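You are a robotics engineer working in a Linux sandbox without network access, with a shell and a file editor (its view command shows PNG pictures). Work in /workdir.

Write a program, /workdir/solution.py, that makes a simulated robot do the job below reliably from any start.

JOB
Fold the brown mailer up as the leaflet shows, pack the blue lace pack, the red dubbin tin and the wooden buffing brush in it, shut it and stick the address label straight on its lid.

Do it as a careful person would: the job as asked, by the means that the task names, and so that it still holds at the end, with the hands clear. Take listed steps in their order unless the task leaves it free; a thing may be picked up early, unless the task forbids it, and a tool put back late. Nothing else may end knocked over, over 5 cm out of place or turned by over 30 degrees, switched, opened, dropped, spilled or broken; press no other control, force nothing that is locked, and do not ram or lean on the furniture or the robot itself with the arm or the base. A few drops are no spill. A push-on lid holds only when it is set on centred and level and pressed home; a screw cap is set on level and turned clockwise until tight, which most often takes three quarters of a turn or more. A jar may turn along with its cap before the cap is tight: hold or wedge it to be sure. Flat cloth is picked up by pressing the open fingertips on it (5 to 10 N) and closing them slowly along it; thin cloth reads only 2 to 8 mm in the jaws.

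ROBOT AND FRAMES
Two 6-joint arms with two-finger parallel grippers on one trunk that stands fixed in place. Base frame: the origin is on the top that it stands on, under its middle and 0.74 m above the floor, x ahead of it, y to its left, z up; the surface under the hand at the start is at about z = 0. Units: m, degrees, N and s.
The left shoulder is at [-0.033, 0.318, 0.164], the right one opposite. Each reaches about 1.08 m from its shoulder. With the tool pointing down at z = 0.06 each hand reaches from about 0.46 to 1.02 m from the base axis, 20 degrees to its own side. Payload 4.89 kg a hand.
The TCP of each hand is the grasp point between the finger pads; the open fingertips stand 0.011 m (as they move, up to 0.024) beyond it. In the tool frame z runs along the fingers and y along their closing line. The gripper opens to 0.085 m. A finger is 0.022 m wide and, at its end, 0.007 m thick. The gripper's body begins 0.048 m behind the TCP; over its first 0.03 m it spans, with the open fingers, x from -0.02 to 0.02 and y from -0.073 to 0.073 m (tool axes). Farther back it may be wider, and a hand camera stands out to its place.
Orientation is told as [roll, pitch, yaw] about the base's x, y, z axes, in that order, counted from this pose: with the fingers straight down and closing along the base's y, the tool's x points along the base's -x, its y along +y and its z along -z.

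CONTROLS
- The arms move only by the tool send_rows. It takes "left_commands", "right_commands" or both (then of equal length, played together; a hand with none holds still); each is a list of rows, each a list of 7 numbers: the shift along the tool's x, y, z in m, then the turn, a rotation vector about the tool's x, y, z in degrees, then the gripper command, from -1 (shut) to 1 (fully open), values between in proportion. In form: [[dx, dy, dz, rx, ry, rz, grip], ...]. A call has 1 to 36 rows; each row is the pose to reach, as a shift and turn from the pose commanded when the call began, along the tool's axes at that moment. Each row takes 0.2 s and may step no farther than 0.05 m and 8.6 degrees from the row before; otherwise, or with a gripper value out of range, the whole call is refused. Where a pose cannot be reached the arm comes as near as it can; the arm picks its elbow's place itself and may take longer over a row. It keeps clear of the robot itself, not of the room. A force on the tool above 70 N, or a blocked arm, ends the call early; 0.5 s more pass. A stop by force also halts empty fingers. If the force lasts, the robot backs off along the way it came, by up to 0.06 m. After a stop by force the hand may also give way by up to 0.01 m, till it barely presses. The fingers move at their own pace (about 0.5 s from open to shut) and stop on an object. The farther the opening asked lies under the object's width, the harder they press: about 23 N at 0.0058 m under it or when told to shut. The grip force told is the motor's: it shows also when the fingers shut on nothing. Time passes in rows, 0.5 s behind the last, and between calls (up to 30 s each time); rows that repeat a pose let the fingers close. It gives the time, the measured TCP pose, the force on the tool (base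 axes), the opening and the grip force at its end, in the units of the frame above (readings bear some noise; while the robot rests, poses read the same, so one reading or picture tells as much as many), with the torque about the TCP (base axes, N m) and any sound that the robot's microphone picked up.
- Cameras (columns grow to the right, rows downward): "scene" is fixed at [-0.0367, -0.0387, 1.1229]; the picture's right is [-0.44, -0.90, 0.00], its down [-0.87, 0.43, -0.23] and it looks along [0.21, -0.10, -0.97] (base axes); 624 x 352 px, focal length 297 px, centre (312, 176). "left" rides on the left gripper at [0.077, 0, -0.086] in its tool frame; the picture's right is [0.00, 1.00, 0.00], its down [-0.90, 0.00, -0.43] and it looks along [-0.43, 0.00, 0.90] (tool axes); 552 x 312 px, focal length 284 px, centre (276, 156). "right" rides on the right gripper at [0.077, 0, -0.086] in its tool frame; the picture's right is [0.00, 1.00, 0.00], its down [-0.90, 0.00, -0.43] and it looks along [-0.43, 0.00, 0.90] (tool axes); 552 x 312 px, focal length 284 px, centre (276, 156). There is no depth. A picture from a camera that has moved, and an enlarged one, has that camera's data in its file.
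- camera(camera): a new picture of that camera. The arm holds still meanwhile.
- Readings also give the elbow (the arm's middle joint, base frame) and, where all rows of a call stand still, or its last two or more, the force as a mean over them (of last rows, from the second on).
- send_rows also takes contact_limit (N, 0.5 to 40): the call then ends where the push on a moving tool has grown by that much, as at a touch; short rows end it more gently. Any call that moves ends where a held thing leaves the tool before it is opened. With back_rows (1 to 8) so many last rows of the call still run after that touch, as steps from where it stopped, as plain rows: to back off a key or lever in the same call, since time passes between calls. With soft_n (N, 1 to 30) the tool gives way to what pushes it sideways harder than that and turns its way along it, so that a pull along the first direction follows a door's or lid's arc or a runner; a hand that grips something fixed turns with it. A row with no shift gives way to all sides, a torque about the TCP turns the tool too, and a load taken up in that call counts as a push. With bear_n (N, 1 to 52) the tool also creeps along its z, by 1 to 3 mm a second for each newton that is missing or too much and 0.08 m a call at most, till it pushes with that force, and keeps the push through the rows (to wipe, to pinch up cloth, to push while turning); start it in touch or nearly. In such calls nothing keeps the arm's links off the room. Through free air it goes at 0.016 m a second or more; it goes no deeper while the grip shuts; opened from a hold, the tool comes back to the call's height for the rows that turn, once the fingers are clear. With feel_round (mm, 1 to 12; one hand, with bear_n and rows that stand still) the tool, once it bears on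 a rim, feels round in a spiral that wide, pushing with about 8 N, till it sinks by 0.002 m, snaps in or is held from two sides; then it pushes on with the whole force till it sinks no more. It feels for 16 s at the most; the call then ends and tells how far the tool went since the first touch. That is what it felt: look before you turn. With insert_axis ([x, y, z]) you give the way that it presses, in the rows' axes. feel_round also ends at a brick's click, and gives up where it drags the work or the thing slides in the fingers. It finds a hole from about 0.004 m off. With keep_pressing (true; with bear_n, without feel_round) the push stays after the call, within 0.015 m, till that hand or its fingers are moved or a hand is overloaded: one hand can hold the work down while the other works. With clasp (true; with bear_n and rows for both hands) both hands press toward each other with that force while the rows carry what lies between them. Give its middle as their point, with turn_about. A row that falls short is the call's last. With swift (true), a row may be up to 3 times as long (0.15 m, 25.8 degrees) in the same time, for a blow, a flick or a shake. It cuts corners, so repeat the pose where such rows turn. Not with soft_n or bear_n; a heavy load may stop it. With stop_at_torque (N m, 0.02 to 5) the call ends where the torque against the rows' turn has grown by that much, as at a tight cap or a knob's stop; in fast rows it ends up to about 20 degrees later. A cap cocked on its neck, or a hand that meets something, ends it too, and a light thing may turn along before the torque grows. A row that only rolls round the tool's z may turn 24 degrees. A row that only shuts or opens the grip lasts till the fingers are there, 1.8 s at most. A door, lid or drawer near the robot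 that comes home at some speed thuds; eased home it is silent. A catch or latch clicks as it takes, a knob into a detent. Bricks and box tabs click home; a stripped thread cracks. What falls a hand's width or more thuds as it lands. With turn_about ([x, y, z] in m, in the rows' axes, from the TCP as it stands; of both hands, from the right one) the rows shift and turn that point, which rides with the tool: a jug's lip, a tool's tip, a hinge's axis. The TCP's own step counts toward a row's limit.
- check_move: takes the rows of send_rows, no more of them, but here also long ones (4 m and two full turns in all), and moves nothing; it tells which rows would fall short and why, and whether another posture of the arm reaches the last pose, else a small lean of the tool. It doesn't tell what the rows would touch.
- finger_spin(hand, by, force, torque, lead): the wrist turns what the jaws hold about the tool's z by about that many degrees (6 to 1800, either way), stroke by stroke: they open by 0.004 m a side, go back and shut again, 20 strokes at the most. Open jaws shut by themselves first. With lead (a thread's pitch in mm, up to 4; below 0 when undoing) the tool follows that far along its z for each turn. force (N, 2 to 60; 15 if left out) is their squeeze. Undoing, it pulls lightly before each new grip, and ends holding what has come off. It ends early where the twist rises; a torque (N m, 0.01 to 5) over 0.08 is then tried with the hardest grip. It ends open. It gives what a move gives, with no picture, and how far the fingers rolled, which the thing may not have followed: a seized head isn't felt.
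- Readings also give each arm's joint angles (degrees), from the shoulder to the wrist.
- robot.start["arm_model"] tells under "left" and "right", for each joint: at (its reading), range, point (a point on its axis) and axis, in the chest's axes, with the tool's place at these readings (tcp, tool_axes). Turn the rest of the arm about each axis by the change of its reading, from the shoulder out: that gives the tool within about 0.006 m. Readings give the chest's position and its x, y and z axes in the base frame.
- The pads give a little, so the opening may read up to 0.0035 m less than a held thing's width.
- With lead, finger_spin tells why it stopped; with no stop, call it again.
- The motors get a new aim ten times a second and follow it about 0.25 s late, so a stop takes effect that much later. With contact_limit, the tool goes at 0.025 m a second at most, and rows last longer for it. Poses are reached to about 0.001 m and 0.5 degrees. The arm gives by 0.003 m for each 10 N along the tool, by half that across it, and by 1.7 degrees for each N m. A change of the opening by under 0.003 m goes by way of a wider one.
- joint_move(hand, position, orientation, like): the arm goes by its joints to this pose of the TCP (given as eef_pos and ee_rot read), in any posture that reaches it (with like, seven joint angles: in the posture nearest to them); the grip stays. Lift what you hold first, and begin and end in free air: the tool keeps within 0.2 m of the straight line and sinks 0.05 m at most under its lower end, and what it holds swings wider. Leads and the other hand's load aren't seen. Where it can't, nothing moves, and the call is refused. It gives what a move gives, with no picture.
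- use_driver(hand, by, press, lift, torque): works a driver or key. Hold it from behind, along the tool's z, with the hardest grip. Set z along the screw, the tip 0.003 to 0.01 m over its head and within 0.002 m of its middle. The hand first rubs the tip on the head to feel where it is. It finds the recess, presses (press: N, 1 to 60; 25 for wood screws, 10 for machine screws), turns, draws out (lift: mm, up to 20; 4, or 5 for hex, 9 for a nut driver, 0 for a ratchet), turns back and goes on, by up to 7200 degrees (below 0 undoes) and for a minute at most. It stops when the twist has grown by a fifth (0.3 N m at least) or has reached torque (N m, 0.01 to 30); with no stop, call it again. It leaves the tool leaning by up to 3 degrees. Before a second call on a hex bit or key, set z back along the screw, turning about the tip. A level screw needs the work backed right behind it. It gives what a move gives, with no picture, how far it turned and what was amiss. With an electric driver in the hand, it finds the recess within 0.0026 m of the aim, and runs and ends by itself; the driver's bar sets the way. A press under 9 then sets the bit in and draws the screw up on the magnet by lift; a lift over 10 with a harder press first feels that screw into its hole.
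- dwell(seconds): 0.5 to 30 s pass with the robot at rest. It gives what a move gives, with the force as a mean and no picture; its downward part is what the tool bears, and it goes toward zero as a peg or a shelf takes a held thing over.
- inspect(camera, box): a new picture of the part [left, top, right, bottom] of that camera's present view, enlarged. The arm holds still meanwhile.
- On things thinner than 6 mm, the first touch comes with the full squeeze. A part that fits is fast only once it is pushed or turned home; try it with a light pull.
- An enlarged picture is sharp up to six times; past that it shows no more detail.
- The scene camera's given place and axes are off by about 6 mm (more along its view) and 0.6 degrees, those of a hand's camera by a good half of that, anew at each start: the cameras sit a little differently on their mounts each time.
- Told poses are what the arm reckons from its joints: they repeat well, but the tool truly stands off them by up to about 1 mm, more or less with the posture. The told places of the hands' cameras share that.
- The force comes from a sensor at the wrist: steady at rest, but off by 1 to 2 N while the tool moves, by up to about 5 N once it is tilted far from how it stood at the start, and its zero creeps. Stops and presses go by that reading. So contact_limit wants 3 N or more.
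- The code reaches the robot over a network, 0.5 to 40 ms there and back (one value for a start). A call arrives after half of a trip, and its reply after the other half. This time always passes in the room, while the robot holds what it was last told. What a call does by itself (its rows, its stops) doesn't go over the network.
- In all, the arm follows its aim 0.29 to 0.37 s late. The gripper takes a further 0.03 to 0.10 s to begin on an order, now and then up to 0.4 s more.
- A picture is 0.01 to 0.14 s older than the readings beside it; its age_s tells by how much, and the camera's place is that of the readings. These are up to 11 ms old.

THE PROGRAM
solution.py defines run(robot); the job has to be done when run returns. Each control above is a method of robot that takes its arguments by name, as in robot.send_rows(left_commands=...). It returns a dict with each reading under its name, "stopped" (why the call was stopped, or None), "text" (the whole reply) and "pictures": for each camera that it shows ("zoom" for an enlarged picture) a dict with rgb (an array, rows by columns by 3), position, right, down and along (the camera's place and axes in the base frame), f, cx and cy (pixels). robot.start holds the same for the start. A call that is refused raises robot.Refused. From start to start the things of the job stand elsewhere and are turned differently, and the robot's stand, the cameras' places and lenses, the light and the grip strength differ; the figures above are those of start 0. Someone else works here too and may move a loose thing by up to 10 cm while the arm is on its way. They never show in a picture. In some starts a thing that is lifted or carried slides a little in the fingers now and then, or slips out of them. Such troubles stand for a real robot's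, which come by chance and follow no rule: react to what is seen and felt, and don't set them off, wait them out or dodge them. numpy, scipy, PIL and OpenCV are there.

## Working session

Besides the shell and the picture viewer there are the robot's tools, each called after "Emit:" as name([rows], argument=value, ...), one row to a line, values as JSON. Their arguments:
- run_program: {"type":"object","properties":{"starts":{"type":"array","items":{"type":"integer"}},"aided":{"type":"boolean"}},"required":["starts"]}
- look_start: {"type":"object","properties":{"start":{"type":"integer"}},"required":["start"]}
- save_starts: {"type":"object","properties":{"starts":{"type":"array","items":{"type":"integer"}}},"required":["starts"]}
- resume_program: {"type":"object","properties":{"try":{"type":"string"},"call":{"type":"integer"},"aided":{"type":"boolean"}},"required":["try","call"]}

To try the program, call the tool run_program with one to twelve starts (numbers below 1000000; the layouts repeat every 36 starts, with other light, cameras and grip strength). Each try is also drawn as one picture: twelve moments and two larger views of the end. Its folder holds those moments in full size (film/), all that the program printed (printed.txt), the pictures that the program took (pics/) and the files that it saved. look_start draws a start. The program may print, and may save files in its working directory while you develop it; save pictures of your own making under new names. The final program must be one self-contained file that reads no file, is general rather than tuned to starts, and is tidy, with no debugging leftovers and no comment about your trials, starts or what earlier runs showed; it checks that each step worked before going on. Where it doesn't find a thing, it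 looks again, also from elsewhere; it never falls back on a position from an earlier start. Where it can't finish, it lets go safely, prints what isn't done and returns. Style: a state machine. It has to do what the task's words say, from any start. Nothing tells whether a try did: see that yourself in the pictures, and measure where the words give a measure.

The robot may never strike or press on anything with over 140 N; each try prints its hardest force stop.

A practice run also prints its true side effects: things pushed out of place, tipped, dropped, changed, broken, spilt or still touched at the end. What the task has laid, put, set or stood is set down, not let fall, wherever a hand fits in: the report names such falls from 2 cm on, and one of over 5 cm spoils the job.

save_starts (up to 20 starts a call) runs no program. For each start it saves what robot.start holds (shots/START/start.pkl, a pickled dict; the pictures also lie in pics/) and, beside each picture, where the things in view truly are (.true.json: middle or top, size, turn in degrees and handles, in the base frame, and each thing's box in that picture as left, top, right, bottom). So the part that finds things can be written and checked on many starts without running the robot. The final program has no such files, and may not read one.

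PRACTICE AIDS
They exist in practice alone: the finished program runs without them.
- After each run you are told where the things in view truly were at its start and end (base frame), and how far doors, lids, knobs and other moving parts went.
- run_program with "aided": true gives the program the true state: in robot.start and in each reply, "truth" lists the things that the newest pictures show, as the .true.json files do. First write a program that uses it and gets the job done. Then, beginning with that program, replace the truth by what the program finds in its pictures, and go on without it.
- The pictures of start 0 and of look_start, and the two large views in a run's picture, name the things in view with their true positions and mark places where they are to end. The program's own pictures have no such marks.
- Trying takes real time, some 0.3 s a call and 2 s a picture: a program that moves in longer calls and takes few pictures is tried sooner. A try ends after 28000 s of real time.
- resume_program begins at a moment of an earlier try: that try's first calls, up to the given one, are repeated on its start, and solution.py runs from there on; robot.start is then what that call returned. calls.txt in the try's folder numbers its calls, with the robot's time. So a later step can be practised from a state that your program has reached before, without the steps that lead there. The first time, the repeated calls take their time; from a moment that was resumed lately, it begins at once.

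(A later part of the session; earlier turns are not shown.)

```bash
cd /workdir; wc -l src/*; cat src/c_strokes.py
```

```text
   240 src/a_geom.py
   121 src/b_mailer.py
   453 src/c_strokes.py
   550 src/d_plan.py
   268 src/e_rig.py
   387 src/f_sight.py
   371 src/g_eyes.py
   396 src/h_job.py
  2786 total


# --------------------------------------------------------------------------
# What the hands do, in the mailer's frame
# --------------------------------------------------------------------------

class Stroke:
    """One hand's way through a step: named legs, each a list of (pose, finger gap).
    It begins and ends in free air. It needs the table under the points `bears` and none under
    `voids`. `fetch` is a stroke in the base frame by which the hand first gets what it brings."""

    def __init__(self, cost=0.0, bears=(), voids=(), **legs):
        self.cost, self.legs = cost, legs
        self.bears, self.voids = np.reshape(bears, (-1, 3)), np.reshape(voids, (-1, 3))
        self.hands, self.fetch = HANDS, None

    def after(self, fetch, hand, cost):
        stroke = self.changed(np.eye(4), cost=cost)
        stroke.hands, stroke.fetch = (hand,), fetch
        return stroke

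    def only_presses(self):
        return list(self.legs) == ["come", "on", "leave"]

    def keys(self, names=None):
        return [key for name, leg in self.legs.items() if names is None or name in names for key in leg]

    def changed(self, before, after=np.eye(4), cost=0.0):
        legs = {name: [(before @ T @ after, gap) for T, gap in leg] for name, leg in self.legs.items()}
        return Stroke(self.cost + cost, apply(before, self.bears), apply(before, self.voids), **legs)

    def on_side(self, s):
        """This stroke, laid out for the right side, on side s."""
        return self if s > 0 else self.changed(FLIP_X, FLIP_Y)

    def either_way(self, cost=0.0):
        """This stroke, and the same with the camera on the other side."""
        return [self, self.changed(np.eye(4), lying(0, 0, 180), cost)]


class Step:
    """The ways to do a step: strokes for the working hand and, for each job of the
    other hand, its strokes and the legs of the work that it lasts through (None for all).
    `changes` are the folds that the mailer goes through, by (leg, key) of the work."""

    def __init__(self, name, folds, work, changes, cost=0.0, **helps):
        self.name, self.work, self.cost, self.helps = name, work, cost, helps
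        shapes = {moment: {**folds, **change} for moment, change in changes.items()}
        self.result = list(changes.values())[-1]
        self.before = standing_boxes([folds])
        self.moments = {moment: standing_boxes([shape]) for moment, shape in shapes.items()}
        self.rims = [mailer_rim(shape) for shape in shapes.values()]

    def boxes_in(self, legs):
        """The mailer's blocks all through these legs of the work (None for all)."""
        during = [box for (leg, _), boxes in self.moments.items() if not legs or leg in legs for box in boxes]
        return list({box.frame.tobytes(): box for box in during}.values()) or self.before

    def only(self, work):
        step = copy.copy(self)
        step.work = [work]
        return step


END = ("leave", -1)


def key(tip, camera, lean=0.0, toward=0.0, gap=0.0):
    return tool(tip, camera, lean, toward, gap), gap


def presses(x, y, camera, z=CARD, above=45.0, lean=0.0, toward=0.0, gap=OPEN):
    """Fingertips pressed on the card."""
    tip = np.array([x, y, z]) + bool(lean) * 11 * (sin(lean) * Z - cos(lean) * heading(toward))
    over, near, on = (key(tip + h * Z, camera, lean, toward, gap) for h in (above, 8, 0))
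    return Stroke(2 * lean, (x, y, 0), come=[over, near], on=[on], leave=[near, over]).either_way()


def front_pinches(places, roll=0, bears=(), heel=185, height=44):
    """The front wall taken from above at these (x, lean along it), to tip the mailer's
    right side up by `roll` about a line that lies `heel` from its middle."""
    strokes = []
    for x, lean in places:
        over, astride, down = (key((x, y, z), 0, lean, 0, 60) for y, z in ((-68, 100), (-68, 60), (-58.9, height)))
        legs = dict(come=[over, astride, down], shut=[(down[0], 0.0)])
        if roll:
            legs["tip"] = [(hinge((-heel * np.sign(roll), 0, 0), Y, -roll) @ down[0], 0.0)]
        strokes += Stroke(2 * abs(lean), bears, **legs, leave=[astride, over]).either_way()
    return strokes


def edge_pushes(x, y, outward, z, rim):
    """Fingers that push an edge at (x, y), and the frames that the mailer goes through then.
    Open fingers push it straight on. Pushed off its middle by shut fingers, it swings about a
    point on the other side of its middle, the farther off the more its weight is spread."""
    middle, along = rim.mean(0) * (1, 1, 0), heading(outward + 90)
    lever, spread = ((x, y, 0) - middle) @ along, 0.87 * np.mean(norm(rim[rim[:, 2] < CARD] - middle) ** 2)
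    if x * y:
        gap, motion = 0.0, hinge(middle - spread / lever * along, Z, np.clip(lever / 14, -10, 10) * np.arange(8))
    else:
        gap, motion = 75.0, pose(np.outer(-20 * np.arange(8), heading(outward)))
    over, near, on, push, off = (key((x, y, z + up) + out * heading(outward), outward, gap=gap)
                                 for out, up in ((22, 45), (22, 8), (22, 0), (11, 0), (22, 3)))
    stroke = Stroke(0, (x, y, 0), come=[over, near], on=[on], push=[push], leave=[off, over])
    return [(way, motion[None]) for way in stroke.either_way()]


CREEP = 0.84  # the share of their way that the card follows pressed fingertips


def slides(x, y):
    """Fingertips that press on the card at (x, y) and draw it any way; it trails a little behind them."""
    shifts = np.array([np.outer(18 * np.arange(8), heading(way)) for way in range(0, 360, 30)])
    turns = np.cross((x, y - 66, 0), shifts)[..., 2] / 3300
    return [(stroke, pose(shifts) @ hinge((x, y, 0), Z, turns)) for stroke in presses(x, y, 90 * (x == 0), gap=0.0)]


def shoves(folds):
    """The ways to move the flat blank or the shut box: (stroke, the motions that it can give)."""
    if folds:
        edges = [(x, 60.5 * s, 90 * s, 50) for x in (-80, 0, 80) for s in (-1, 1)] + [(105, 0, 0, 50), (-105, 0, 180, 50)]
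        places = []
    else:
        right = [(88, 280, 0), (152, 176, -37), (225, 54.5, 90), (225, -54.5, 270), (154, -95, 0), (263, 30, 0)]
        edges = [(0, -135.5, 270, 0), (0, 321, 90, 0)]
        edges += [(s * x, y, 90 - s * (90 - outward), 0) for x, y, outward in right for s in (1, -1)]
        places = [(0, 235), (0, -95), (220, 0), (-220, 0)]
    return ([shove for edge in edges for shove in edge_pushes(*edge, mailer_rim(folds))]
            + [shove for place in places for shove in slides(*place)])


def drag_grips(folds):
    """The holds for the half-made box: a pinch on its front wall, and a press on a flat side flap."""
    flaps = [220 * s for side, s in SIDES.items() if f"{side} outer wall" not in folds]
    return front_pinches([(-65, 0), (65, 0)], height=54) + [grip for x in flaps for grip in presses(x, 0, 0, gap=0.0)]


def under_panel(crease, outward, angle, radius, below):
    """A point on the outer side of a panel that is folded up by angle."""
    along, up = cos(angle) * outward + sin(angle) * Z, cos(angle) * Z - sin(angle) * outward
    return np.asarray(crease, float) + radius * along - below * up


def front_wall_steps(folds):
    """One fingertip lifts the edge a little by friction and hands it over to the flank of the
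    other. Both then fold the wall well past upright, so that it springs back to nearly upright."""
    def flanks(first, second):
        """The hand with its two fingers' leading corners at these (y, z)."""
        (y, z), (dy, dz) = np.add(first, second) / 2, np.subtract(first, second)
        turn = rot(Z, -atan2(dy, 56)) @ rot(Y, atan2(dz, 56))
        return pose((55, y, z), turn) @ tool((0, -11, 0), 270, gap=50), 50.0

    def level(y, z):
        return flanks((y, z), (y, z))

    def behind(angle, radius=58):
        return level(*under_panel((0, -58.9, 1.5), -Y, angle, radius, 1.5)[1:])

    def holds(pushed_at):
        """The blank would swivel about shut fingers that press far beside the push."""
        return [way.on_side(s) for s in (1, -1) for x, lean, toward, gap in
                ((45, 0, 0, OPEN), (45, 18, 90, OPEN), (72, 25, 0, 0), (72, 30, 45, 0), (72, 35, 90, 0), (10, 32, 60, 0))
                if gap or abs(s * x - pushed_at) < 70
                for way in presses(x, 36 - lean / 8, 90, lean=lean, toward=toward, gap=gap)]

    edge = -135.5
    stroke = Stroke(
        bears=(55, -100, 0),
        come=[level(-110, 45), level(-85, 10)],
        on=[level(-85, CARD)],
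        off=[level(-85, 10)],
        aside=[flanks((edge - 8, 10), (edge - 15, 11)), flanks((edge - 8, 2), (edge - 15, 3))],
        lift=[flanks((edge + a, za), (edge + b, zb)) for a, za, b, zb in
              ((-7, 0, -14, 1), (5, 0, -2, 1), (5, 0, -2, 1), (5, 4, -2, 1), (5, 9, -2, 1), (5, 9, 5, 1),
               (-1, 9, 7, 1), (0, 9, 8, 9))],
        fold=[level(-58.9 - 70 * cos(a) - 1.5 * sin(a), 75 * sin(a) - 7) for a in (15, 25, 35, 45, 55, 65)]
        + [behind(a) for a in (75, 90, 105, 120, 132, 143)] + [behind(153, 56)],
        leave=[behind(a) for a in (120, 95, 70, 55)] + [behind(58, 115)])
    changes = {moment: {"front wall": a} for moment, a in ((("fold", 1), 20), (("fold", -1), 145), (END, 80))}
    return [Step("front wall", folds, work.either_way(), changes, hold=(holds(x), None))
            for x, work in ((55, stroke), (-55, stroke.on_side(-1)), (0, stroke.changed(pose(-55 * X), cost=20)))]


def behind_lid(toward, x, angle, radius):
    """The shut fingers, leaning toward a heading, with their flank against the outer side of
    the back wall or of what is in line with it."""
    late = min(angle / 60, 1)
    lean = max(40 - angle / 3 + (1 - late) * (10 - toward / 9), 15)
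    toward += late * (max(toward, 60) - toward)
    corner = under_panel((x + late * (40 - x), 58.9, 1.5), Y, angle, radius, 1.5)
    return key(corner + 11 * (cos(lean) * heading(toward) - sin(lean) * Z), toward + 180, lean, toward)


LID_EDGE = ((90, 50, 246), (45, 70, 243), (0, 72, 226))  # heading, x and radius of a finger under it


def flap_holds():
    return [presses(x, y, 0, lean=lean, gap=60)[0].on_side(s) for s in (1, -1)
            for x, y, lean in ((222, 0, 0), (200, 0, 25), (150, -10, 45))]


def lid_lifting_steps(folds):
    """A finger gets under the tuck flap, where that overhangs the table or while the other hand tips the blank.
    It swings the lid and the back wall up with a side flap held down, or less far with the floor held."""
    def strokes(low, top, rest):
        for toward, x, radius in LID_EDGE:
            under, gap = behind_lid(toward, x, low, radius)
            come = [shifted(under, d * heading(toward) + h * Z) for d, h in ((32, 48 - 4.5 * low), (30, 0), (0, 0))]
            yield from Stroke(
                voids=[(x, 59 + radius, 0), come[1][:3, 3]] * (low < 0),
                come=[(T, gap) for T in come],
                rest=[behind_lid(toward, x, 5, radius)],
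                lift=[behind_lid(toward, x, a, min(radius, 246 - a / 6)) for a in (*range(15, top, 15), top)],
                leave=[behind_lid(toward, x, a, 247 - a / 7) for a in np.linspace(top - 20, rest - 16, 4)]
                + [behind_lid(toward, x, rest - 14, 300)],
            ).either_way()

    floor_holds = [presses(x, -15, 270, above=100, lean=12, toward=270)[0] for x in (-40, 40)]
    steps = []
    for (holds, top, rest, cost), s in itertools.product(((flap_holds(), 120, 56, 0), (floor_holds, 100, 40, 120)), (1, -1)):
        changes = {moment: {"back wall": a} for moment, a in
                   ((("lift", 0), 15), (("lift", 3), 60), (("lift", -1), top - 10), (END, rest))}
        tips = front_pinches([(-45, 0), (45, 0), (-45 * s, -20 * s)], 11 * s, [(-150 * s, 205, 0), (-200 * s, 0, 0)])
        for low, helps in ((4, dict(hold=(holds, ("rest", "lift", "leave")), tip=(tips, ("come", "rest")))),
                           (-10, dict(hold=(holds, None)))):
            ways = [way.on_side(s) for way in strokes(low, top, rest)]
            steps.append(Step("lift lid", folds, ways, changes, cost, **helps))
    return steps


def back_wall_steps(folds, raised):
    """With a side flap held down, the back wall is swung from where it is `raised` to well past upright."""
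    work, low = [], max(raised - 18, 6)
    for toward, x, radius in LID_EDGE:
        def at(*places):
            return [behind_lid(toward, x, *place) for place in places]

        work += Stroke(
            come=at((low, 300), (low, radius)),
            fold=at(*[(a, min(radius, 232)) for a in (24, 42, 60, 78, 95) if a > low + 6],
                    (112, 225), (124, 195), (132, 140), (136, 66), (146, 64), (154, 62)),
            leave=at((134, 68), (128, 140), (120, 200), (108, 235), (90, 245), (74, 250), (72, 295)),
        ).either_way()
    changes = {moment: {"back wall": a} for moment, a in ((("fold", -6), 110), (("fold", -1), 140), (END, 81))}
    return [Step("back wall", folds, [way.on_side(s) for way in work for s in (1, -1)], changes, hold=(flap_holds(), None))]


def leaning(x, y, z, toward=0):
    return key((x, y, z), toward - 90, 48, toward)


def side_holds(s):
    return [(-40 * s, 0), (-65 * s, 0), (-45 * s, -20 * s)]


def ear_steps(folds, side):
    """One hand holds the front wall upright. The other sweeps both ears of a side round with a
    leaning finger, which sets out from behind wherever they may have been bent back to."""
    def ear(end):
        def at(angle, radius, toward):
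            half_finger = 11 * abs(cos(angle + toward)) + 5 * abs(sin(angle + toward))
            x, y, _ = (100, 59, 0) + radius * heading(-angle) + (1.5 + half_finger) * heading(90 - angle)
            return leaning(x, end * y, 18, end * toward)

        return [leaning(x, end * y, z, end * 10) for x, y, z in ((185, 125, 35), (104, 128, 18))] + [
            at(-45, 42, 15), at(0, 46, 15), at(20, 43, 12), at(45, 36, 5), at(70, 34, 0), at(95, 34, -5),
            at(120, 34, -15), at(145, 36, -25), at(165, 38, -30), *3 * [at(180, 38, -30)],
            at(140, 36, -22), at(100, 34, -8), at(60, 36, 0), leaning(185, 0, 40)]

    s = SIDES[side]
    stroke = Stroke(come=[leaning(200, -120, 55, -10)], sweep=ear(-1) + ear(1), leave=[leaning(215, 0, 70)])
    return [Step("ears", folds, [stroke.on_side(s)], {END: {f"{side} {name}": 90 for name in SIDE_PANELS[:2]}},
                 hold=(front_pinches(side_holds(s)), None))]


def side_steps(folds, side, raised):
    """One hand holds the front wall upright and tips the mailer. The other stands the back wall up by its
    wing, gets under the side flap, raises it and rolls the inner wall over with one finger. A flap that
    is already `raised` and curled is taken from astride instead. The fingers rise a little as they squeeze
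    the two walls together, so that the tabs do not jam on the floor."""
    def raising(angle, radius, lean):
        return key(under_panel((103.3, -10, 1.5), X, angle, radius, 8), 270, lean, 0)

    def astride(z, gap, outer=106.0, wall=90):
        return hinge((103.3, 0, 1.5), Y, 90 - wall) @ tool((outer - gap / 2, -6, z), 270, gap=gap), gap

    def rolling(angle, outer):
        x, z = 96.6 - 48 * sin(angle) + 1.5 * cos(angle), 78.5 + 48 * cos(angle) + 1.5 * sin(angle)
        return astride(z, outer - x, outer)

    s, second = SIDES[side], f"{OTHER[side]} inner wall" in folds
    by_wing = [] if second else [(205, 135, 120), (143, 135, 136), (143, 60, 140), (200, 55, 135)]
    if raised < 25:
        lifting = dict(come=[leaning(*place) for place in ((215, 0, 70), *by_wing, (295, -10, 70), (288, -10, 10))],
                       under=[leaning(243, -10, 10), raising(14, 140, 45)],
                       lift=[raising(a, 143 - a / 5, 55 - a / 2) for a in (28, 42, 56, 70, 84, 96)],
                       curl=[rolling(25, 105), rolling(50, 112), rolling(75, 112), rolling(95, 109)])
    else:
        lifting = dict(come=[astride(z, 84, 118, raised) for z in (150, 68)],
                       lift=[astride(68, 74, 106, a) for a in np.linspace(raised, 90, 6)], curl=[])
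    stroke = Stroke(bears=(90, 0, 0), **lifting,
                    roll=[rolling(a, 106) for a in (115, 135, 150, 158)] + [astride(26, 32)],
                    squeeze=[astride(z, gap) for z, gap in ((26, 28), (27, 24), (28, 20), (29, 16), (30, 12))],
                    home=[astride(7, 12)],
                    leave=[key((100, -6, z), 270, gap=30) for z in (26, 110)])
    changes = {("lift", k): {f"{side} outer wall": max(a, raised)} for k, a in ((0, 20), (2, 56), (5, 90))}
    changes[END] = {f"{side} {name}": 90 for name in SIDE_PANELS}
    roll, foot, heel = (9, 95, 105) if second else (7, 200, 185)
    tip = front_pinches(side_holds(s), roll * s, [(-foot * s, 0, 0)], heel)
    return [Step("side", folds, [stroke.on_side(s)], changes, hold=(tip, None))]


def wing_steps(folds, side):
    """One finger sweeps a wing round, and the other backs the lid for the last of the way."""
    def fingers(x, front, back):
        return key((x, (front + back) / 2, 143), 180, 65, 0, back - front)

    def at(angle, back):
        x, y, _ = (92.3, 59, 0) + 45 * heading(-angle) + 1.5 * heading(90 - angle)
        return fingers(x + 4.6, y - 7 * (angle < 90), back)

    stroke = Stroke(
        come=[fingers(195, 95, 125)],
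        fold=[fingers(142, 90, 120), at(0, 95), at(30, 85), at(60, 80), at(90, 78), at(115, 74), at(135, 68),
              at(158, 60.5)],
        leave=[at(120, 78), at(85, 80), fingers(135, 15, 80)])
    s = SIDES[side]
    hold = front_pinches([(-30 * s, 0), (-55 * s, 0), (-45 * s, -20 * s)])
    return [Step("wing", folds, [stroke.on_side(s)], {END: {f"{side} lid wing": 90}}, hold=(hold, None))]


def shutting_steps(folds):
    """The hand creases the tuck flap in a pinch. Astride the lid's corner, one finger then
    guides the flap in behind the front wall while the other brings the lid down."""
    def stroke(x):
        def point(lid, tuck, beyond, off):
            """The point that far beyond the flap's crease, and off the card's outer side."""
            poses = panel_poses({"back wall": 90, "lid": lid, "tuck flap": tuck})
            return apply(poses["tuck flap" if beyond > 0 else "lid"], (x, 250.5 + beyond, -off))

        def pinch(lid, tuck, beyond=32.0, gap=0.0):
            return key(point(lid, tuck, beyond, -1.5), 180, lid + tuck, 270, gap)

        def front_at(tip, lean, gap):
            return key(tip + rot(X, lean) @ Y * gap / 2, 180, lean, 270, gap)

        def astride(lid, tuck, beyond=47.0):
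            front = point(lid, tuck, beyond, 0)
            span = point(lid, tuck, -55, 0) - front
            return front_at(front, atan2(span[2], span[1]), norm(span))

        def closing(lid, lean, off=0.0, behind=55.0):
            return front_at(point(lid, 0, -behind, off) - rot(X, lean) @ Y * 80, lean, 80)

        return Stroke(
            abs(x),
            come=[pinch(-2, 0, 100, 60)],
            take=[(pinch(-3, 0)[0], 60.0)],
            crease=[pinch(-3, a) for a in (0, 16, 32, 48, 64)],
            ease=[pinch(-3, a) for a in (48, 33)],
            over=[pinch(-3, 33, 85, 30), front_at(point(0, 33, 80, 30), 0, 60), front_at(point(0, 33, 57, 20), -10, 75)],
            guide=[front_at(point(lid, tuck, beyond, off), lean, 75) for lid, tuck, beyond, off, lean in
                   ((2, 36, 56, 5, -10), (8, 58, 54, 2, -10), (14, 78, 53, 0, -10), (26, 90, 51, 0, -5))]
            + [astride(*angles) for angles in ((39, 97), (45, 110), (49, 118), (58, 118), (66, 117, 37))],
            close=[closing(76, 6), closing(86, 8)],
            home=[closing(86, 8, 10), closing(86, 12, 10, 30), closing(90, 12, 0, 30)],
            leave=[closing(90, 12, 55, 40)])

    work = [way for x in (0, -40) for way in stroke(x).either_way()]
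    return [Step("shut", folds, [way.on_side(s) for way in work], {END: {"lid": 90, "tuck flap": 90}},
                 hold=([rim_press().on_side(s)], None)) for s in (1, -1)]


def rim_press():
    """Fingertips pressed on the top of a side wall, clear of the lid's way."""
    over, near, on = (key((x, -5, z), 0, 24, 0, gap=70) for x, z in ((135, 125), (106.5, 88), (106.5, 77.5)))
    return Stroke(0, (90, 0, 0), come=[over, near], on=[on], leave=[near, over])


def goods_grip(name):
    return tool((0, 0, 7), 270, 12, 270, GOODS[name][0])


def goods_picks(name):
    """One of the goods taken across its width, in its own frame. Taken a little askew, it turns into line."""
    grip, wide = goods_grip(name), GOODS[name][0] + 26
    stroke = Stroke(come=[(shifted(grip, up * Z), wide) for up in (70, 25, 0)], leave=[(shifted(grip, 55 * Z), 0.0)])
    if name == "dubbin tin":
        return [stroke.changed(lying(0, 0, turn)) for turn in range(0, 360, 30)]
    return [stroke.changed(lying(0, 0, turn + askew), cost=8 * abs(askew)) for turn in (0, 180) for askew in (0, -12, 12)]


def goods_placing(name):
    """The hand is too wide to stand upright beside a side wall, so there it leans to the middle."""
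    width, (x, y) = GOODS[name][0], PACKED_AT[name]
    s = np.sign(x) * (abs(x) > 30)
    down = pose((x, y, CARD + 0.5)) @ hinge((-s * width / 2, 0, 0), Y, -22 * s) @ goods_grip(name)
    over, low = (shifted(down, (-inward * s, -min(y, 5), up)) for inward, up in ((14, 105), (8, 14)))
    return Stroke(bears=(x, y, 0), come=[(over, 0.0), (low, 0.0)], down=[(down, 0.0)],
                  leave=[(T, width + 6) for T in (down, shifted(down, (-5 * s, 0, 18)), over)])


def label_pinch(aside, camera, bend, rolls=(0, 0, 0), up=0.0):
    """A pinch on the label's free right corner, in the label's frame, with that corner
    bent up and each third of the label's width rolled up."""
    toward = 270 + aside
    T = hinge((0, -LABEL[1] / 6, 0), X, -bend) @ tool((38, -31 - abs(aside) / 12, 0), toward + camera, 90, toward)
    for x, roll in zip(LABEL[0] * np.array([1, -1, -3]) / 6, -np.diff(rolls, append=0)):
        T = hinge((x, 0, 0), Y, -roll) @ T
    return shifted(T, up * Z), 0.0


def label_peel(aside, camera, bend):
    """One fingertip gets under the label's free edge and lifts it against the other. The
    label holds fast when pulled flat, so it is then peeled off the feeder from one side."""
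    pinch, wide = label_pinch(aside, camera, bend)[0], max(33 / cos(bend), 40)
    out = -22 * pinch[:3, 2] - 6 * Y
    lower_tip = apply(hinge((0, -LABEL[1] / 6, 0), X, -bend), (0, -31, -wide / 2))
    under = shifted(pinch, (0, min(19 * cos(bend) / sin(bend) - 49, -35), -19) - lower_tip)
    return Stroke(
        3 * abs(aside) + bend ** 2 / 12,
        come=[(shifted(under, shift), wide) for shift in (out - 22 * pinch[:3, 2] + 8 * Z, out, 0 * out)]
        + [(pinch, 20.0)],
        peel=[label_pinch(aside, camera, bend + 3, rolls) for rolls in ((18, 0, 0), (18, 20, 0), (18, 30, 30))],
        leave=[label_pinch(aside, camera, bend + 3, (10, 30, 30), 85)])


def label_lay(aside, camera):
    """The label is let down flat but for its pinched corner; then the finger is peeled off the glue."""
    steep = 50 + abs(aside) / 4
    laid, opening = label_pinch(aside, camera, steep)[0], np.array([0, sin(steep), cos(steep)])
    return Stroke(
        come=[label_pinch(aside, camera, 35, up=100)],
        lay=[label_pinch(aside, camera, 35, up=12), (laid, 0.0)],
        free=[(shifted(laid, opening * gap / 2), gap) for gap in (0.0, 24.0)],
        leave=[(shifted(laid, shift), 24.0) for shift in (12 * opening - (0, 20, -2), (0, -18, 50))])


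def label_holds(side, place):
    """Fingertips pressed on the label's side away from its pinched corner."""
    return [stroke.on_side(side).changed(place) for lean, toward in ((0, 0), (20, 90), (20, 180))
            for stroke in presses(-28, 14, toward, 0, 50, lean, toward, 0.0)]


def smoothing_steps(folds):
    """The fingertips dab the label down all over."""
    x, y, z = LABEL_AT
    dabs = [(0, 0), (0, 31), (0, -31), (60, 0), (60, 33), (60, -33)]
    stroke = Stroke(bears=(x, y, 0), come=[key((x, y, z + 50), 90)],
                    dabs=[key((x, y + dy, z), 90, gap=gap) for gap, dy in dabs],
                    leave=[key((x, y, z + 50), 90, gap=60)])
    crosswise = stroke.changed(hinge(LABEL_AT, Z, 90))
    return [Step("smooth", folds, stroke.either_way() + crosswise.either_way(), {END: {"smoothing": True}})]
```

```bash
cd /workdir; cat src/g_eyes.py
```

```text
# --------------------------------------------------------------------------
# Looking
# --------------------------------------------------------------------------

MAST_BALLS = np.vstack([np.linspace((0, 0, 100), (-167, 0, 1086), 41),
                        [(0, 0, 25), (-55, 0, 90), (0, 0, 90), (55, 0, 90)]])
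MAST_RADII = np.array([24] * 41 + [54, 44, 38, 38])
BESIDE_LENS = np.array([place.get("x", 0) <= 0 for _, place in ARM])
SPRING = {"lid": 10, "outer wall": 12, "wall": 25, "wing": 25}  # by how much a crease may stay open
ROUND_A_FOOT = ((120, 200), (400, 250), (330, 680), (50, 800), (-200, 280))


def patch(x, y, radius):
    return np.array([(x, y, 0) + radius * share * heading(way) for way in range(0, 360, 45) for share in (0.4, 1)])


class Looker:
    """Takes pictures, and takes a hand's camera to where it sees a place."""

    def __init__(self, rig, room):
        self.rig, self.room, pictures = rig, room, rig.reading["pictures"]
        self.lenses = {name: Lens(name, picture) for name, picture in pictures.items()}
        self.mounts = {name: inv(self.carrier(name)) @ camera_pose(picture) for name, picture in pictures.items()}
        self.moment, self.newest = rig.reading, {name: self.view_of(name, pictures[name]) for name in pictures}

    def carrier(self, camera):
        return self.rig.at(camera) if camera in HANDS else np.eye(4)

    def obstacles(self, camera, **arms):
        """The robot's balls and their radii, as they stand in a camera's way."""
        arms = {**{hand: self.rig.balls(hand) for hand in HANDS}, **arms}
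        kept = {hand: BESIDE_LENS | (hand != camera) for hand in HANDS}
        return (np.vstack([MAST_BALLS] + [arms[hand][kept[hand]] for hand in HANDS]),
                np.concatenate([MAST_RADII] + [ARM_RADII[kept[hand]] for hand in HANDS]))

    def view_of(self, camera, picture):
        return View(self.lenses[camera], picture, *self.obstacles(camera))

    def view(self, camera):
        """What a camera sees now."""
        if self.moment is not self.rig.reading:
            self.moment, self.newest = self.rig.reading, {}
        if camera not in self.newest:
            self.newest[camera] = self.view_of(camera, self.rig.robot.camera(camera=camera)["pictures"][camera])
        return self.newest[camera]

    def share_seen(self, camera, carrier, points, **arms):
        eye = carrier @ self.mounts[camera]
        framed = self.lenses[camera].frames(apply(inv(eye), points))
        return np.mean(framed & ~hidden(eye[:3, 3], points, *self.obstacles(camera, **arms)))

    def views_of(self, points, cameras=("scene", *HANDS)):
        """Views by the cameras that see some of the points from where they are."""
        return [self.view(camera) for camera in cameras if self.share_seen(camera, self.carrier(camera), points) > 0.08]

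    def look_at(self, points, distance, hands=HANDS, unlike=(), past=(), aslant=False):
        """Takes a free hand's camera to a clear view of the points that is unlike the given views
        and goes past the blocks `past`. Returns a list with that view, or an empty one."""
        rig, middle, options = self.rig, points.mean(0), []
        aims = list(itertools.product(range(0, 360, 20), (-25, -12, 0, 15), (1, 0.8, 1.25)))
        for hand in (hand for hand in hands if hand not in rig.loads):
            poses = np.array([tool((0, 0, 0), camera, lean, camera) for camera, lean, _ in aims])
            eyes = poses @ self.mounts[hand]
            poses = shifted(poses, middle - eyes[:, :3, 3] - distance * np.array(aims)[:, 2:] * eyes[:, :3, 2])
            q = joints(hand, poses)
            reached = np.flatnonzero(np.isfinite(q).all(1))
            for k in reached[self.room.travel_gap(hand, q[reached], OPEN, FAR_OFF, self.room.card()) > 20]:
                balls, eye, (_, lean, share) = arm_shape(hand, q[k], OPEN)[1], poses[k] @ self.mounts[hand], aims[k]
                crowded = arms_gap(balls, rig.balls(OTHER[hand])) < 20
                cost = 10 * (15 - lean) if aslant else 2 * abs(lean + 15)
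                cost += 300 * abs(share - 1) + np.abs(q[k] - rig.angles(hand)).max() / 2
                cost += 150 * crowded
                cost -= 600 * self.share_seen(hand, poses[k], points, **{hand: balls})
                cost += 600 * np.mean(box_distance(past, np.linspace(points, eye[:3, 3], 20)[2:]).min(0) < 8)
                cost += sum(5 * max(80 - norm(turn_between(eye, view.told)), 0) for view in unlike)
                options.append((cost, hand, poses[k], crowded))
        for _, hand, T, crowded in sorted(options, key=lambda option: option[0])[:12:3]:
            if any(rig.try_travel({hand: [(T, OPEN)]}, alone) for alone in (not crowded, crowded)):
                return [self.view(hand)]
        return []


def best_match(figure, views, low, high, guess, spread):
    """The best fit of a figure anywhere between two corners, or None."""
    fits = [(Fit(figure, views, [*spot, *guess[3:]], spread), score)
            for spot, score in (locate(figure, views, low, high) if views else []) if score > 0.25 * figure.shown]
    fits = [(fit.share + score, fit) for fit, score in fits if fit.share > figure.least_share]
    return max(fits, key=lambda pair: pair[0])[1] if fits else None


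def feeder_body(views, spot):
    return Fit(FEEDER_BODY, views, spot, (2, 2, 1), (10, 6, 4))


def right_way_round(fit):
    """The feeder's label is nearly square: only its body tells which way it faces."""
    if fit.figure is not FIGURES["feeder"]:
        return fit
    fits = [Fit(fit.figure, fit.views, fit.state + (0, 0, turn), ROUGH) for turn in (0, 90, 180, 270)]
    return max(fits, key=lambda each: feeder_body(each.views, each.state).share)


class Eyes(Looker):
    """Keeps what is known of the room up to date."""

    def __init__(self, rig, room):
        super().__init__(rig, room)
        self.seen_as = dict(FIGURES)  # the figure by which each thing was last found

    def survey(self):
        """Looks all round the robot, with the hands high and only over what has been seen to be table."""
        room, views = self.room, [self.view(camera) for camera in self.lenses]
        balls, radii = self.obstacles("scene")
        low = balls[:, 2] < CEILING
        taken = np.vstack([balls[low, :2] + s * (radii[low, None] + 12) for s in (1, -1)])
        room.headroom = 280.0
        self.find_bounds(views, taken)
        looks = [(hand, x, s * y) for hand, s in zip(HANDS, (1, -1)) for x, y in ROUND_A_FOOT]
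        for look in 2 * looks:
            if look in looks and inside(room.table, np.array(look[1:])) > -330:
                for view in self.look_at(patch(*look[1:], 150), 520, look[:1]):
                    views.append(view)
                    looks.remove(look)
                    self.find_bounds(views, taken)
        views.append(self.view("scene"))
        self.find_bounds(views, taken)
        spots = {name: self.discover(name, figure, views) for name, figure in FIGURES.items()}
        for name, spot in spots.items():
            room.put(name, spot)
        room.headroom = 0.0
        self.find_bounds(views, taken)
        self.calibrate(views)
        self.find_bounds(views, taken)
        close = [view for view in views if view.lens.name in HANDS]
        for name, spot in spots.items():
            if name != "mailer":
                room.put(name, right_way_round(Fit(FIGURES[name], close, spot, ROUGH)).state)
        known = [face for name, spot in spots.items() for face in FIGURES[name].faces(spot)]
        room.blocks.update(clutter(close, room.table, known + [box.corners() for box in room.blocks.values()]))

    def find_bounds(self, views, taken):
        """The arms may use the space over the table, that which they took at first,
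        and that on the side which the leaflet faces, where one stands to read it."""
        room = self.room
        for lens in self.lenses.values():
            lens.balance([view for view in views if view.lens is lens])
        room.table = table_extent([view for view in views if view.lens.balanced])
        free = np.vstack([taken, room.table + (0 if room.headroom else [[-25], [25]])])
        leaflet = best_match(FIGURES["leaflet"], views, *room.table, np.zeros(3), ROUGH)
        if leaflet:
            free = np.vstack([free, 1000 * np.round(heading(leaflet.state[2] - 90)[:2])])
        room.walls = np.array([free.min(0), free.max(0)])

    def discover(self, name, figure, views):
        """A thing's spot, from the views so far or else from new ones."""
        fit = best_match(figure, views, *self.room.table, np.zeros(3), ROUGH)
        fit = fit or best_match(figure, [view for view in views if view.lens.name in HANDS], *self.room.table,
                                np.zeros(3), ROUGH)
        return (fit or self.find(name, figure, locate(figure, views, *self.room.table)[0][0], ROUGH, 10)).state

    def calibrate(self, survey):
        """Learns how the cameras sit on their mounts, from views of the flat blank."""
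        room, figure, lenses = self.room, FIGURES["mailer"], list(self.lenses.values())
        for _ in range(3):
            views = []
            for hand, distance in itertools.product(HANDS, (380, 260, 320)):
                own = [view for view in views if view.lens.name == hand]
                views += self.look_at(apply(room.mailer, patch(0, 60, 170)), distance, [hand], own)
            views.append(self.view("scene"))
            fit = self.find("mailer", figure, spot_of(room.mailer), ROUGH, 10)
            stayed = spot_distance(fit.state, spot_of(room.mailer)) < 15
            room.put("mailer", fit.state)
            if stayed:
                break
            survey = []
        for reaches in ((25, 16, 10), (8, 6, 4, 3)):
            fit = Fit(figure, survey + views, fit.state, ROUGH, reaches, lenses)
            for lens in lenses:
                own = [view.lens is lens for view in survey + views]
                lens.wobble = 0.7 if (fit.counts * fit.shares)[own].sum() > 100 else lens.wobble
        room.put("mailer", fit.state)

    def search(self, figure, views, guess, spread):
        """The best fit on the table near a guess, of a figure or else of one that the thing may have after a fall,
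        and the state at which it is worth looking again. Either may be None."""
        low, high = np.clip([guess[:2] - 250, guess[:2] + 250], *self.room.table)
        for each in [figure, *figure.tumbled]:
            fit = best_match(each, views, low, high, guess, spread)
            if fit:
                return fit, fit.state
        place = red_speck(views, self.room.table) if views and figure.colour == "red" else None
        return None, None if place is None else np.array([*place, 0])

    def find_near(self, upright, state, spread, precision, past):
        """Fits a figure near a state to within `precision`, or returns None. Where the cameras
        don't show it well enough from where they are, a hand goes to look, from several sides."""
        figure, distance = upright, 190 + 0.7 * norm(upright.marks - upright.marks.mean(0)).max()
        views, looked, misses = self.views_of(apply(lying(*state[:3]), figure.marks)), [], 0
        while True:
            fit = Fit(figure, views, state, spread) if views else None
            if fit and fit.is_sure():
                lead = fit.state
            else:
                fit, lead = self.search(upright, views, state, spread) if looked else (None, None)
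            if fit and (fit.doubt() < precision or len(looked) > 2) or not fit and misses > 3:
                return fit
            figure, misses = (fit.figure, misses) if fit else (upright, misses + 1)
            state, farther = (state, 150 * (misses > 1)) if lead is None else (lead, 0)
            new = self.look_at(apply(lying(*state[:3]), figure.marks), distance + farther, unlike=looked, past=past,
                               aslant=figure.shows_aslant_only or bool(figure.tumbled) and misses > 1)
            if fit and not new:
                return fit
            views, looked = (views if fit else looked[-1:]) + new, looked + new

    def leads(self, figure, guess, spread, past):
        """Where a thing may be: at the guess, or else wherever looks all over the table show a sign of it."""
        yield guess
        (x0, y0), (x1, y1) = self.room.table
        places = dots(np.linspace(x0 + 150, x1 - 150, 3), np.arange(y0 + 150, y1, 340), 0)[:, :2]
        for place in sorted(places, key=lambda place: norm(place - guess[:2])):
            for view in self.look_at(patch(*place, 150), 500, past=past):
                _, lead = self.search(figure, [view], np.array([*place, *guess[2:]]), spread)
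                if lead is not None:
                    yield lead

    def find(self, name, figure, guess, spread, precision, past=()):
        for lead in self.leads(figure, np.array(guess, float), spread, past):
            fit = self.find_near(figure, lead, spread, precision, past)
            if fit:
                return right_way_round(fit)
        raise Lost(f"the {name} is nowhere to be seen")

    def find_thing(self, name, precision):
        """Finds the feeder, the board or one of the goods again. Returns how far it has moved."""
        room, before = self.room, spot_of(self.room.frames[name])
        for _ in range(2):
            level = room.frames[name][2, 3]
            figure = goods_figure(name, level) if name in GOODS else FIGURES[name]
            figure = self.seen_as[name] if self.seen_as[name] in figure.tumbled else figure
            fit = self.find(name, figure, spot_of(room.frames[name]), ROUGH, precision, room.card())
            spot, self.seen_as[name] = fit.state, fit.figure
            room.put(name, (*spot[:2], before[2] + wrap(spot[2] - before[2], figure.period)))
            if room.frames[name][2, 3] == level:
                break
        return spot_distance(spot_of(room.frames[name]), before)

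    def sees_in_place(self, name, hand):
        """Whether one of the goods still lies where it did, as a hand astride it sees it."""
        figure, spot, views = self.seen_as[name], spot_of(self.room.frames[name]), [self.view(hand)]
        guesses = [spot] + [found for found, _ in locate(figure, views, spot[:2] - 60, spot[:2] + 60)]
        fit = max((Fit(figure, views, guess, ROUGH) for guess in guesses), key=lambda each: each.share)
        return fit.share > 0.83 * figure.least_share and norm(fit.state[:2] - spot[:2]) < 10

    def sees_packed(self, name):
        """Whether one of the goods lies in the mailer. The walls may hide a part of it, and all the colour
        of one that is upside down: of that, only the fingers tell that they held it till it was down."""
        room, figure, place = self.room, goods_figure(name, CARD), spot_of(self.room.frames[name])
        if self.seen_as[name].shows_aslant_only and room.level_at(place) == CARD:
            return True
        marks = apply(lying(*place), figure.marks)
        for look in (lambda: self.views_of(marks, HANDS), lambda: self.look_at(marks, 260, past=room.card())):
            views = look() if room.level_at(place) == CARD else []
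            for spot, score in locate(figure, views, place[:2] - 25, place[:2] + 25)[:1] if views else []:
                if score > 0.3 and room.level_at(spot) == CARD:
                    return True
        self.find_thing(name, 5)
        return room.frames[name][2, 3] == CARD

    def mailer_guess(self, folds, angles):
        """The mailer's figure, its state as last seen and how far that may be off."""
        figure = MailerFigure(angles, folds)
        return (figure, np.array([*spot_of(self.room.mailer), *(figure.angles.get(name, 0) for name in figure.loose)]),
                np.array([8, 8, 3, *figure.loose.values()]))

    def adopt(self, fit):
        self.room.put("mailer", fit.state)
        self.room.angles = fit.figure.angles_at(fit.state)

    def find_mailer(self, precision=2.2):
        self.adopt(self.find("mailer", *self.mailer_guess(self.room.folds, self.room.angles), precision))

    def check_mailer(self, **held):
        """Makes sure, without moving, that the mailer is where it was, if with some creases held at other angles."""
        figure, guess, spread = self.mailer_guess(self.room.folds, {**self.room.angles, **held})
        marks = apply(self.room.mailer, figure.marks)
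        for cameras in (HANDS, ("scene", *HANDS)):
            views = self.views_of(marks, cameras)
            fit = Fit(figure, views, guess, spread / 4, (12, 8, 5, 3)) if views else None
            if fit and fit.is_sure() and fit.doubt() < 2.2:
                break
        if fit and fit.counts.sum() > 25:
            if fit.share < 0.45 or spot_distance(fit.state[:3], guess[:3]) > 9:
                raise Moved("the mailer has moved")
            self.room.put("mailer", fit.state)

    def sees_folded(self, result):
        """Finds how far the creases have gone toward a step's result, and tells whether that is far enough."""
        def reached(fit):
            return all(fit.figure.angles_at(fit.state)[name] > angle - spring for name, angle in result.items()
                       for kind, spring in SPRING.items() if name.endswith(kind))

        room, fits = self.room, []
        guesses = [self.mailer_guess({**room.folds, **result}, {**room.angles, **result})]
        for share in (0.5, 0):
            partly = {name: share * angle + (1 - share) * room.angles.get(name, 0) for name, angle in result.items()}
            guesses.append(self.mailer_guess(room.folds, {**room.angles, **partly}))
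        telling = np.vstack([apply(room.mailer @ panel_poses(figure.angles)[name], PANELS[name][2])
                             for figure, _, _ in guesses for name in result])
        views, looked = self.views_of(apply(room.mailer, guesses[0][0].marks)), []
        for attempt in range(3):
            if attempt:
                looked += self.look_at(telling, 360, unlike=looked)
            seen = looked if len(looked) > 1 else views + looked
            fits = [Fit(figure, seen, guess, spread) for figure, guess, spread in guesses if seen]
            if looked and not any(fit.is_sure() for fit in fits):
                fits = [best_match(figure, seen, guess[:2] - 150, guess[:2] + 150, guess, spread) or fit
                        for fit, (figure, guess, spread) in zip(fits, guesses)]
            leads = [250] + [fit.lead_over(fits[0]) for fit in fits[1:]]
            if fits and fits[0].is_sure() and reached(fits[0]) and leads[1] < 250 and leads[2] < -250:
                break
        if not fits:
            raise Trouble("no camera gets a view of the mailer")
        self.adopt(fits[np.argmax(leads)])
        return reached(fits[np.argmax(leads)])

    def sees_ears_in(self, ears):
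        """Whether bare table shows wherever these ears would stand if they were still out."""
        room, looked = self.room, []
        before, room.angles = room.angles, {**room.angles, **ears}
        self.find_mailer(4)
        angles = {**room.angles, **ears}
        places = [[apply(room.mailer @ panel_poses({**angles, ear: angle})[ear], PANELS[ear][2])
                   for angle in range(-75, 31, 15)] for ear in ears]
        outlines, (x0, y0), (x1, y1) = np.reshape(places, (-1, 3)), *room.table
        table = along_outline(np.array([(x0, y0, 0), (x1, y0, 0), (x1, y1, 0), (x0, y1, 0)]), 20)
        things = [apply(room.mailer @ T, along_outline(PANELS[name][2], 10)) for name, T in panel_poses(angles).items()]
        things += [face for name in ("leaflet", "board") for face in FIGURES[name].faces(spot_of(room.frames[name]))]
        counts, views = np.zeros((*np.shape(places)[:2], 2)), self.views_of(outlines, HANDS)
        for attempt in range(3):
            if attempt:
                views = self.look_at(outlines, 260, unlike=looked)
                looked += views
            for view in views:
                bare = view.open * view.silhouette([table]) * (1 - cv2.dilate(view.silhouette(things), np.ones((15, 15))))
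                votes = np.dstack([bare * (view.colour("brown") > 0.7), bare])
                counts += [[votes[view.silhouette([face]) > 0].sum(0) for face in faces] for faces in places]
            if (np.median(counts[..., 1], 1) > 250).all():
                break
        out = (counts[..., 0] > 0.8 * counts[..., 1] + 40).any(1)
        room.angles.update({ear: before.get(ear, 0) if is_out else 85 for ear, is_out in zip(ears, out)})
        return not out.any()

    def check_feeder(self, hand):
        """Makes sure, from beside it, that the feeder is where it was."""
        fit = feeder_body([self.view(hand)], spot_of(self.room.frames["feeder"]))
        if fit.counts.sum() > 20 and fit.share < 0.2:
            raise Moved("the feeder has moved")

    def find_stuck_label(self):
        """The label's spot on the lid, in the mailer's frame, or None."""
        place, views = self.room.mailer @ pose((*LABEL_AT[:2], 0)), []
        for _ in range(2):
            views += self.look_at(apply(place, STUCK_LABEL.blanks), 260, unlike=views)
            fit = best_match(STUCK_LABEL, views, place[:2, 3] - 70, place[:2, 3] + 70, np.zeros(3), ROUGH)
            if fit:
                self.find_mailer()
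                x, y, yaw = spot_of(inv(self.room.mailer) @ lying(*fit.state))
                return x, y, wrap(yaw, 180)
        return None
```

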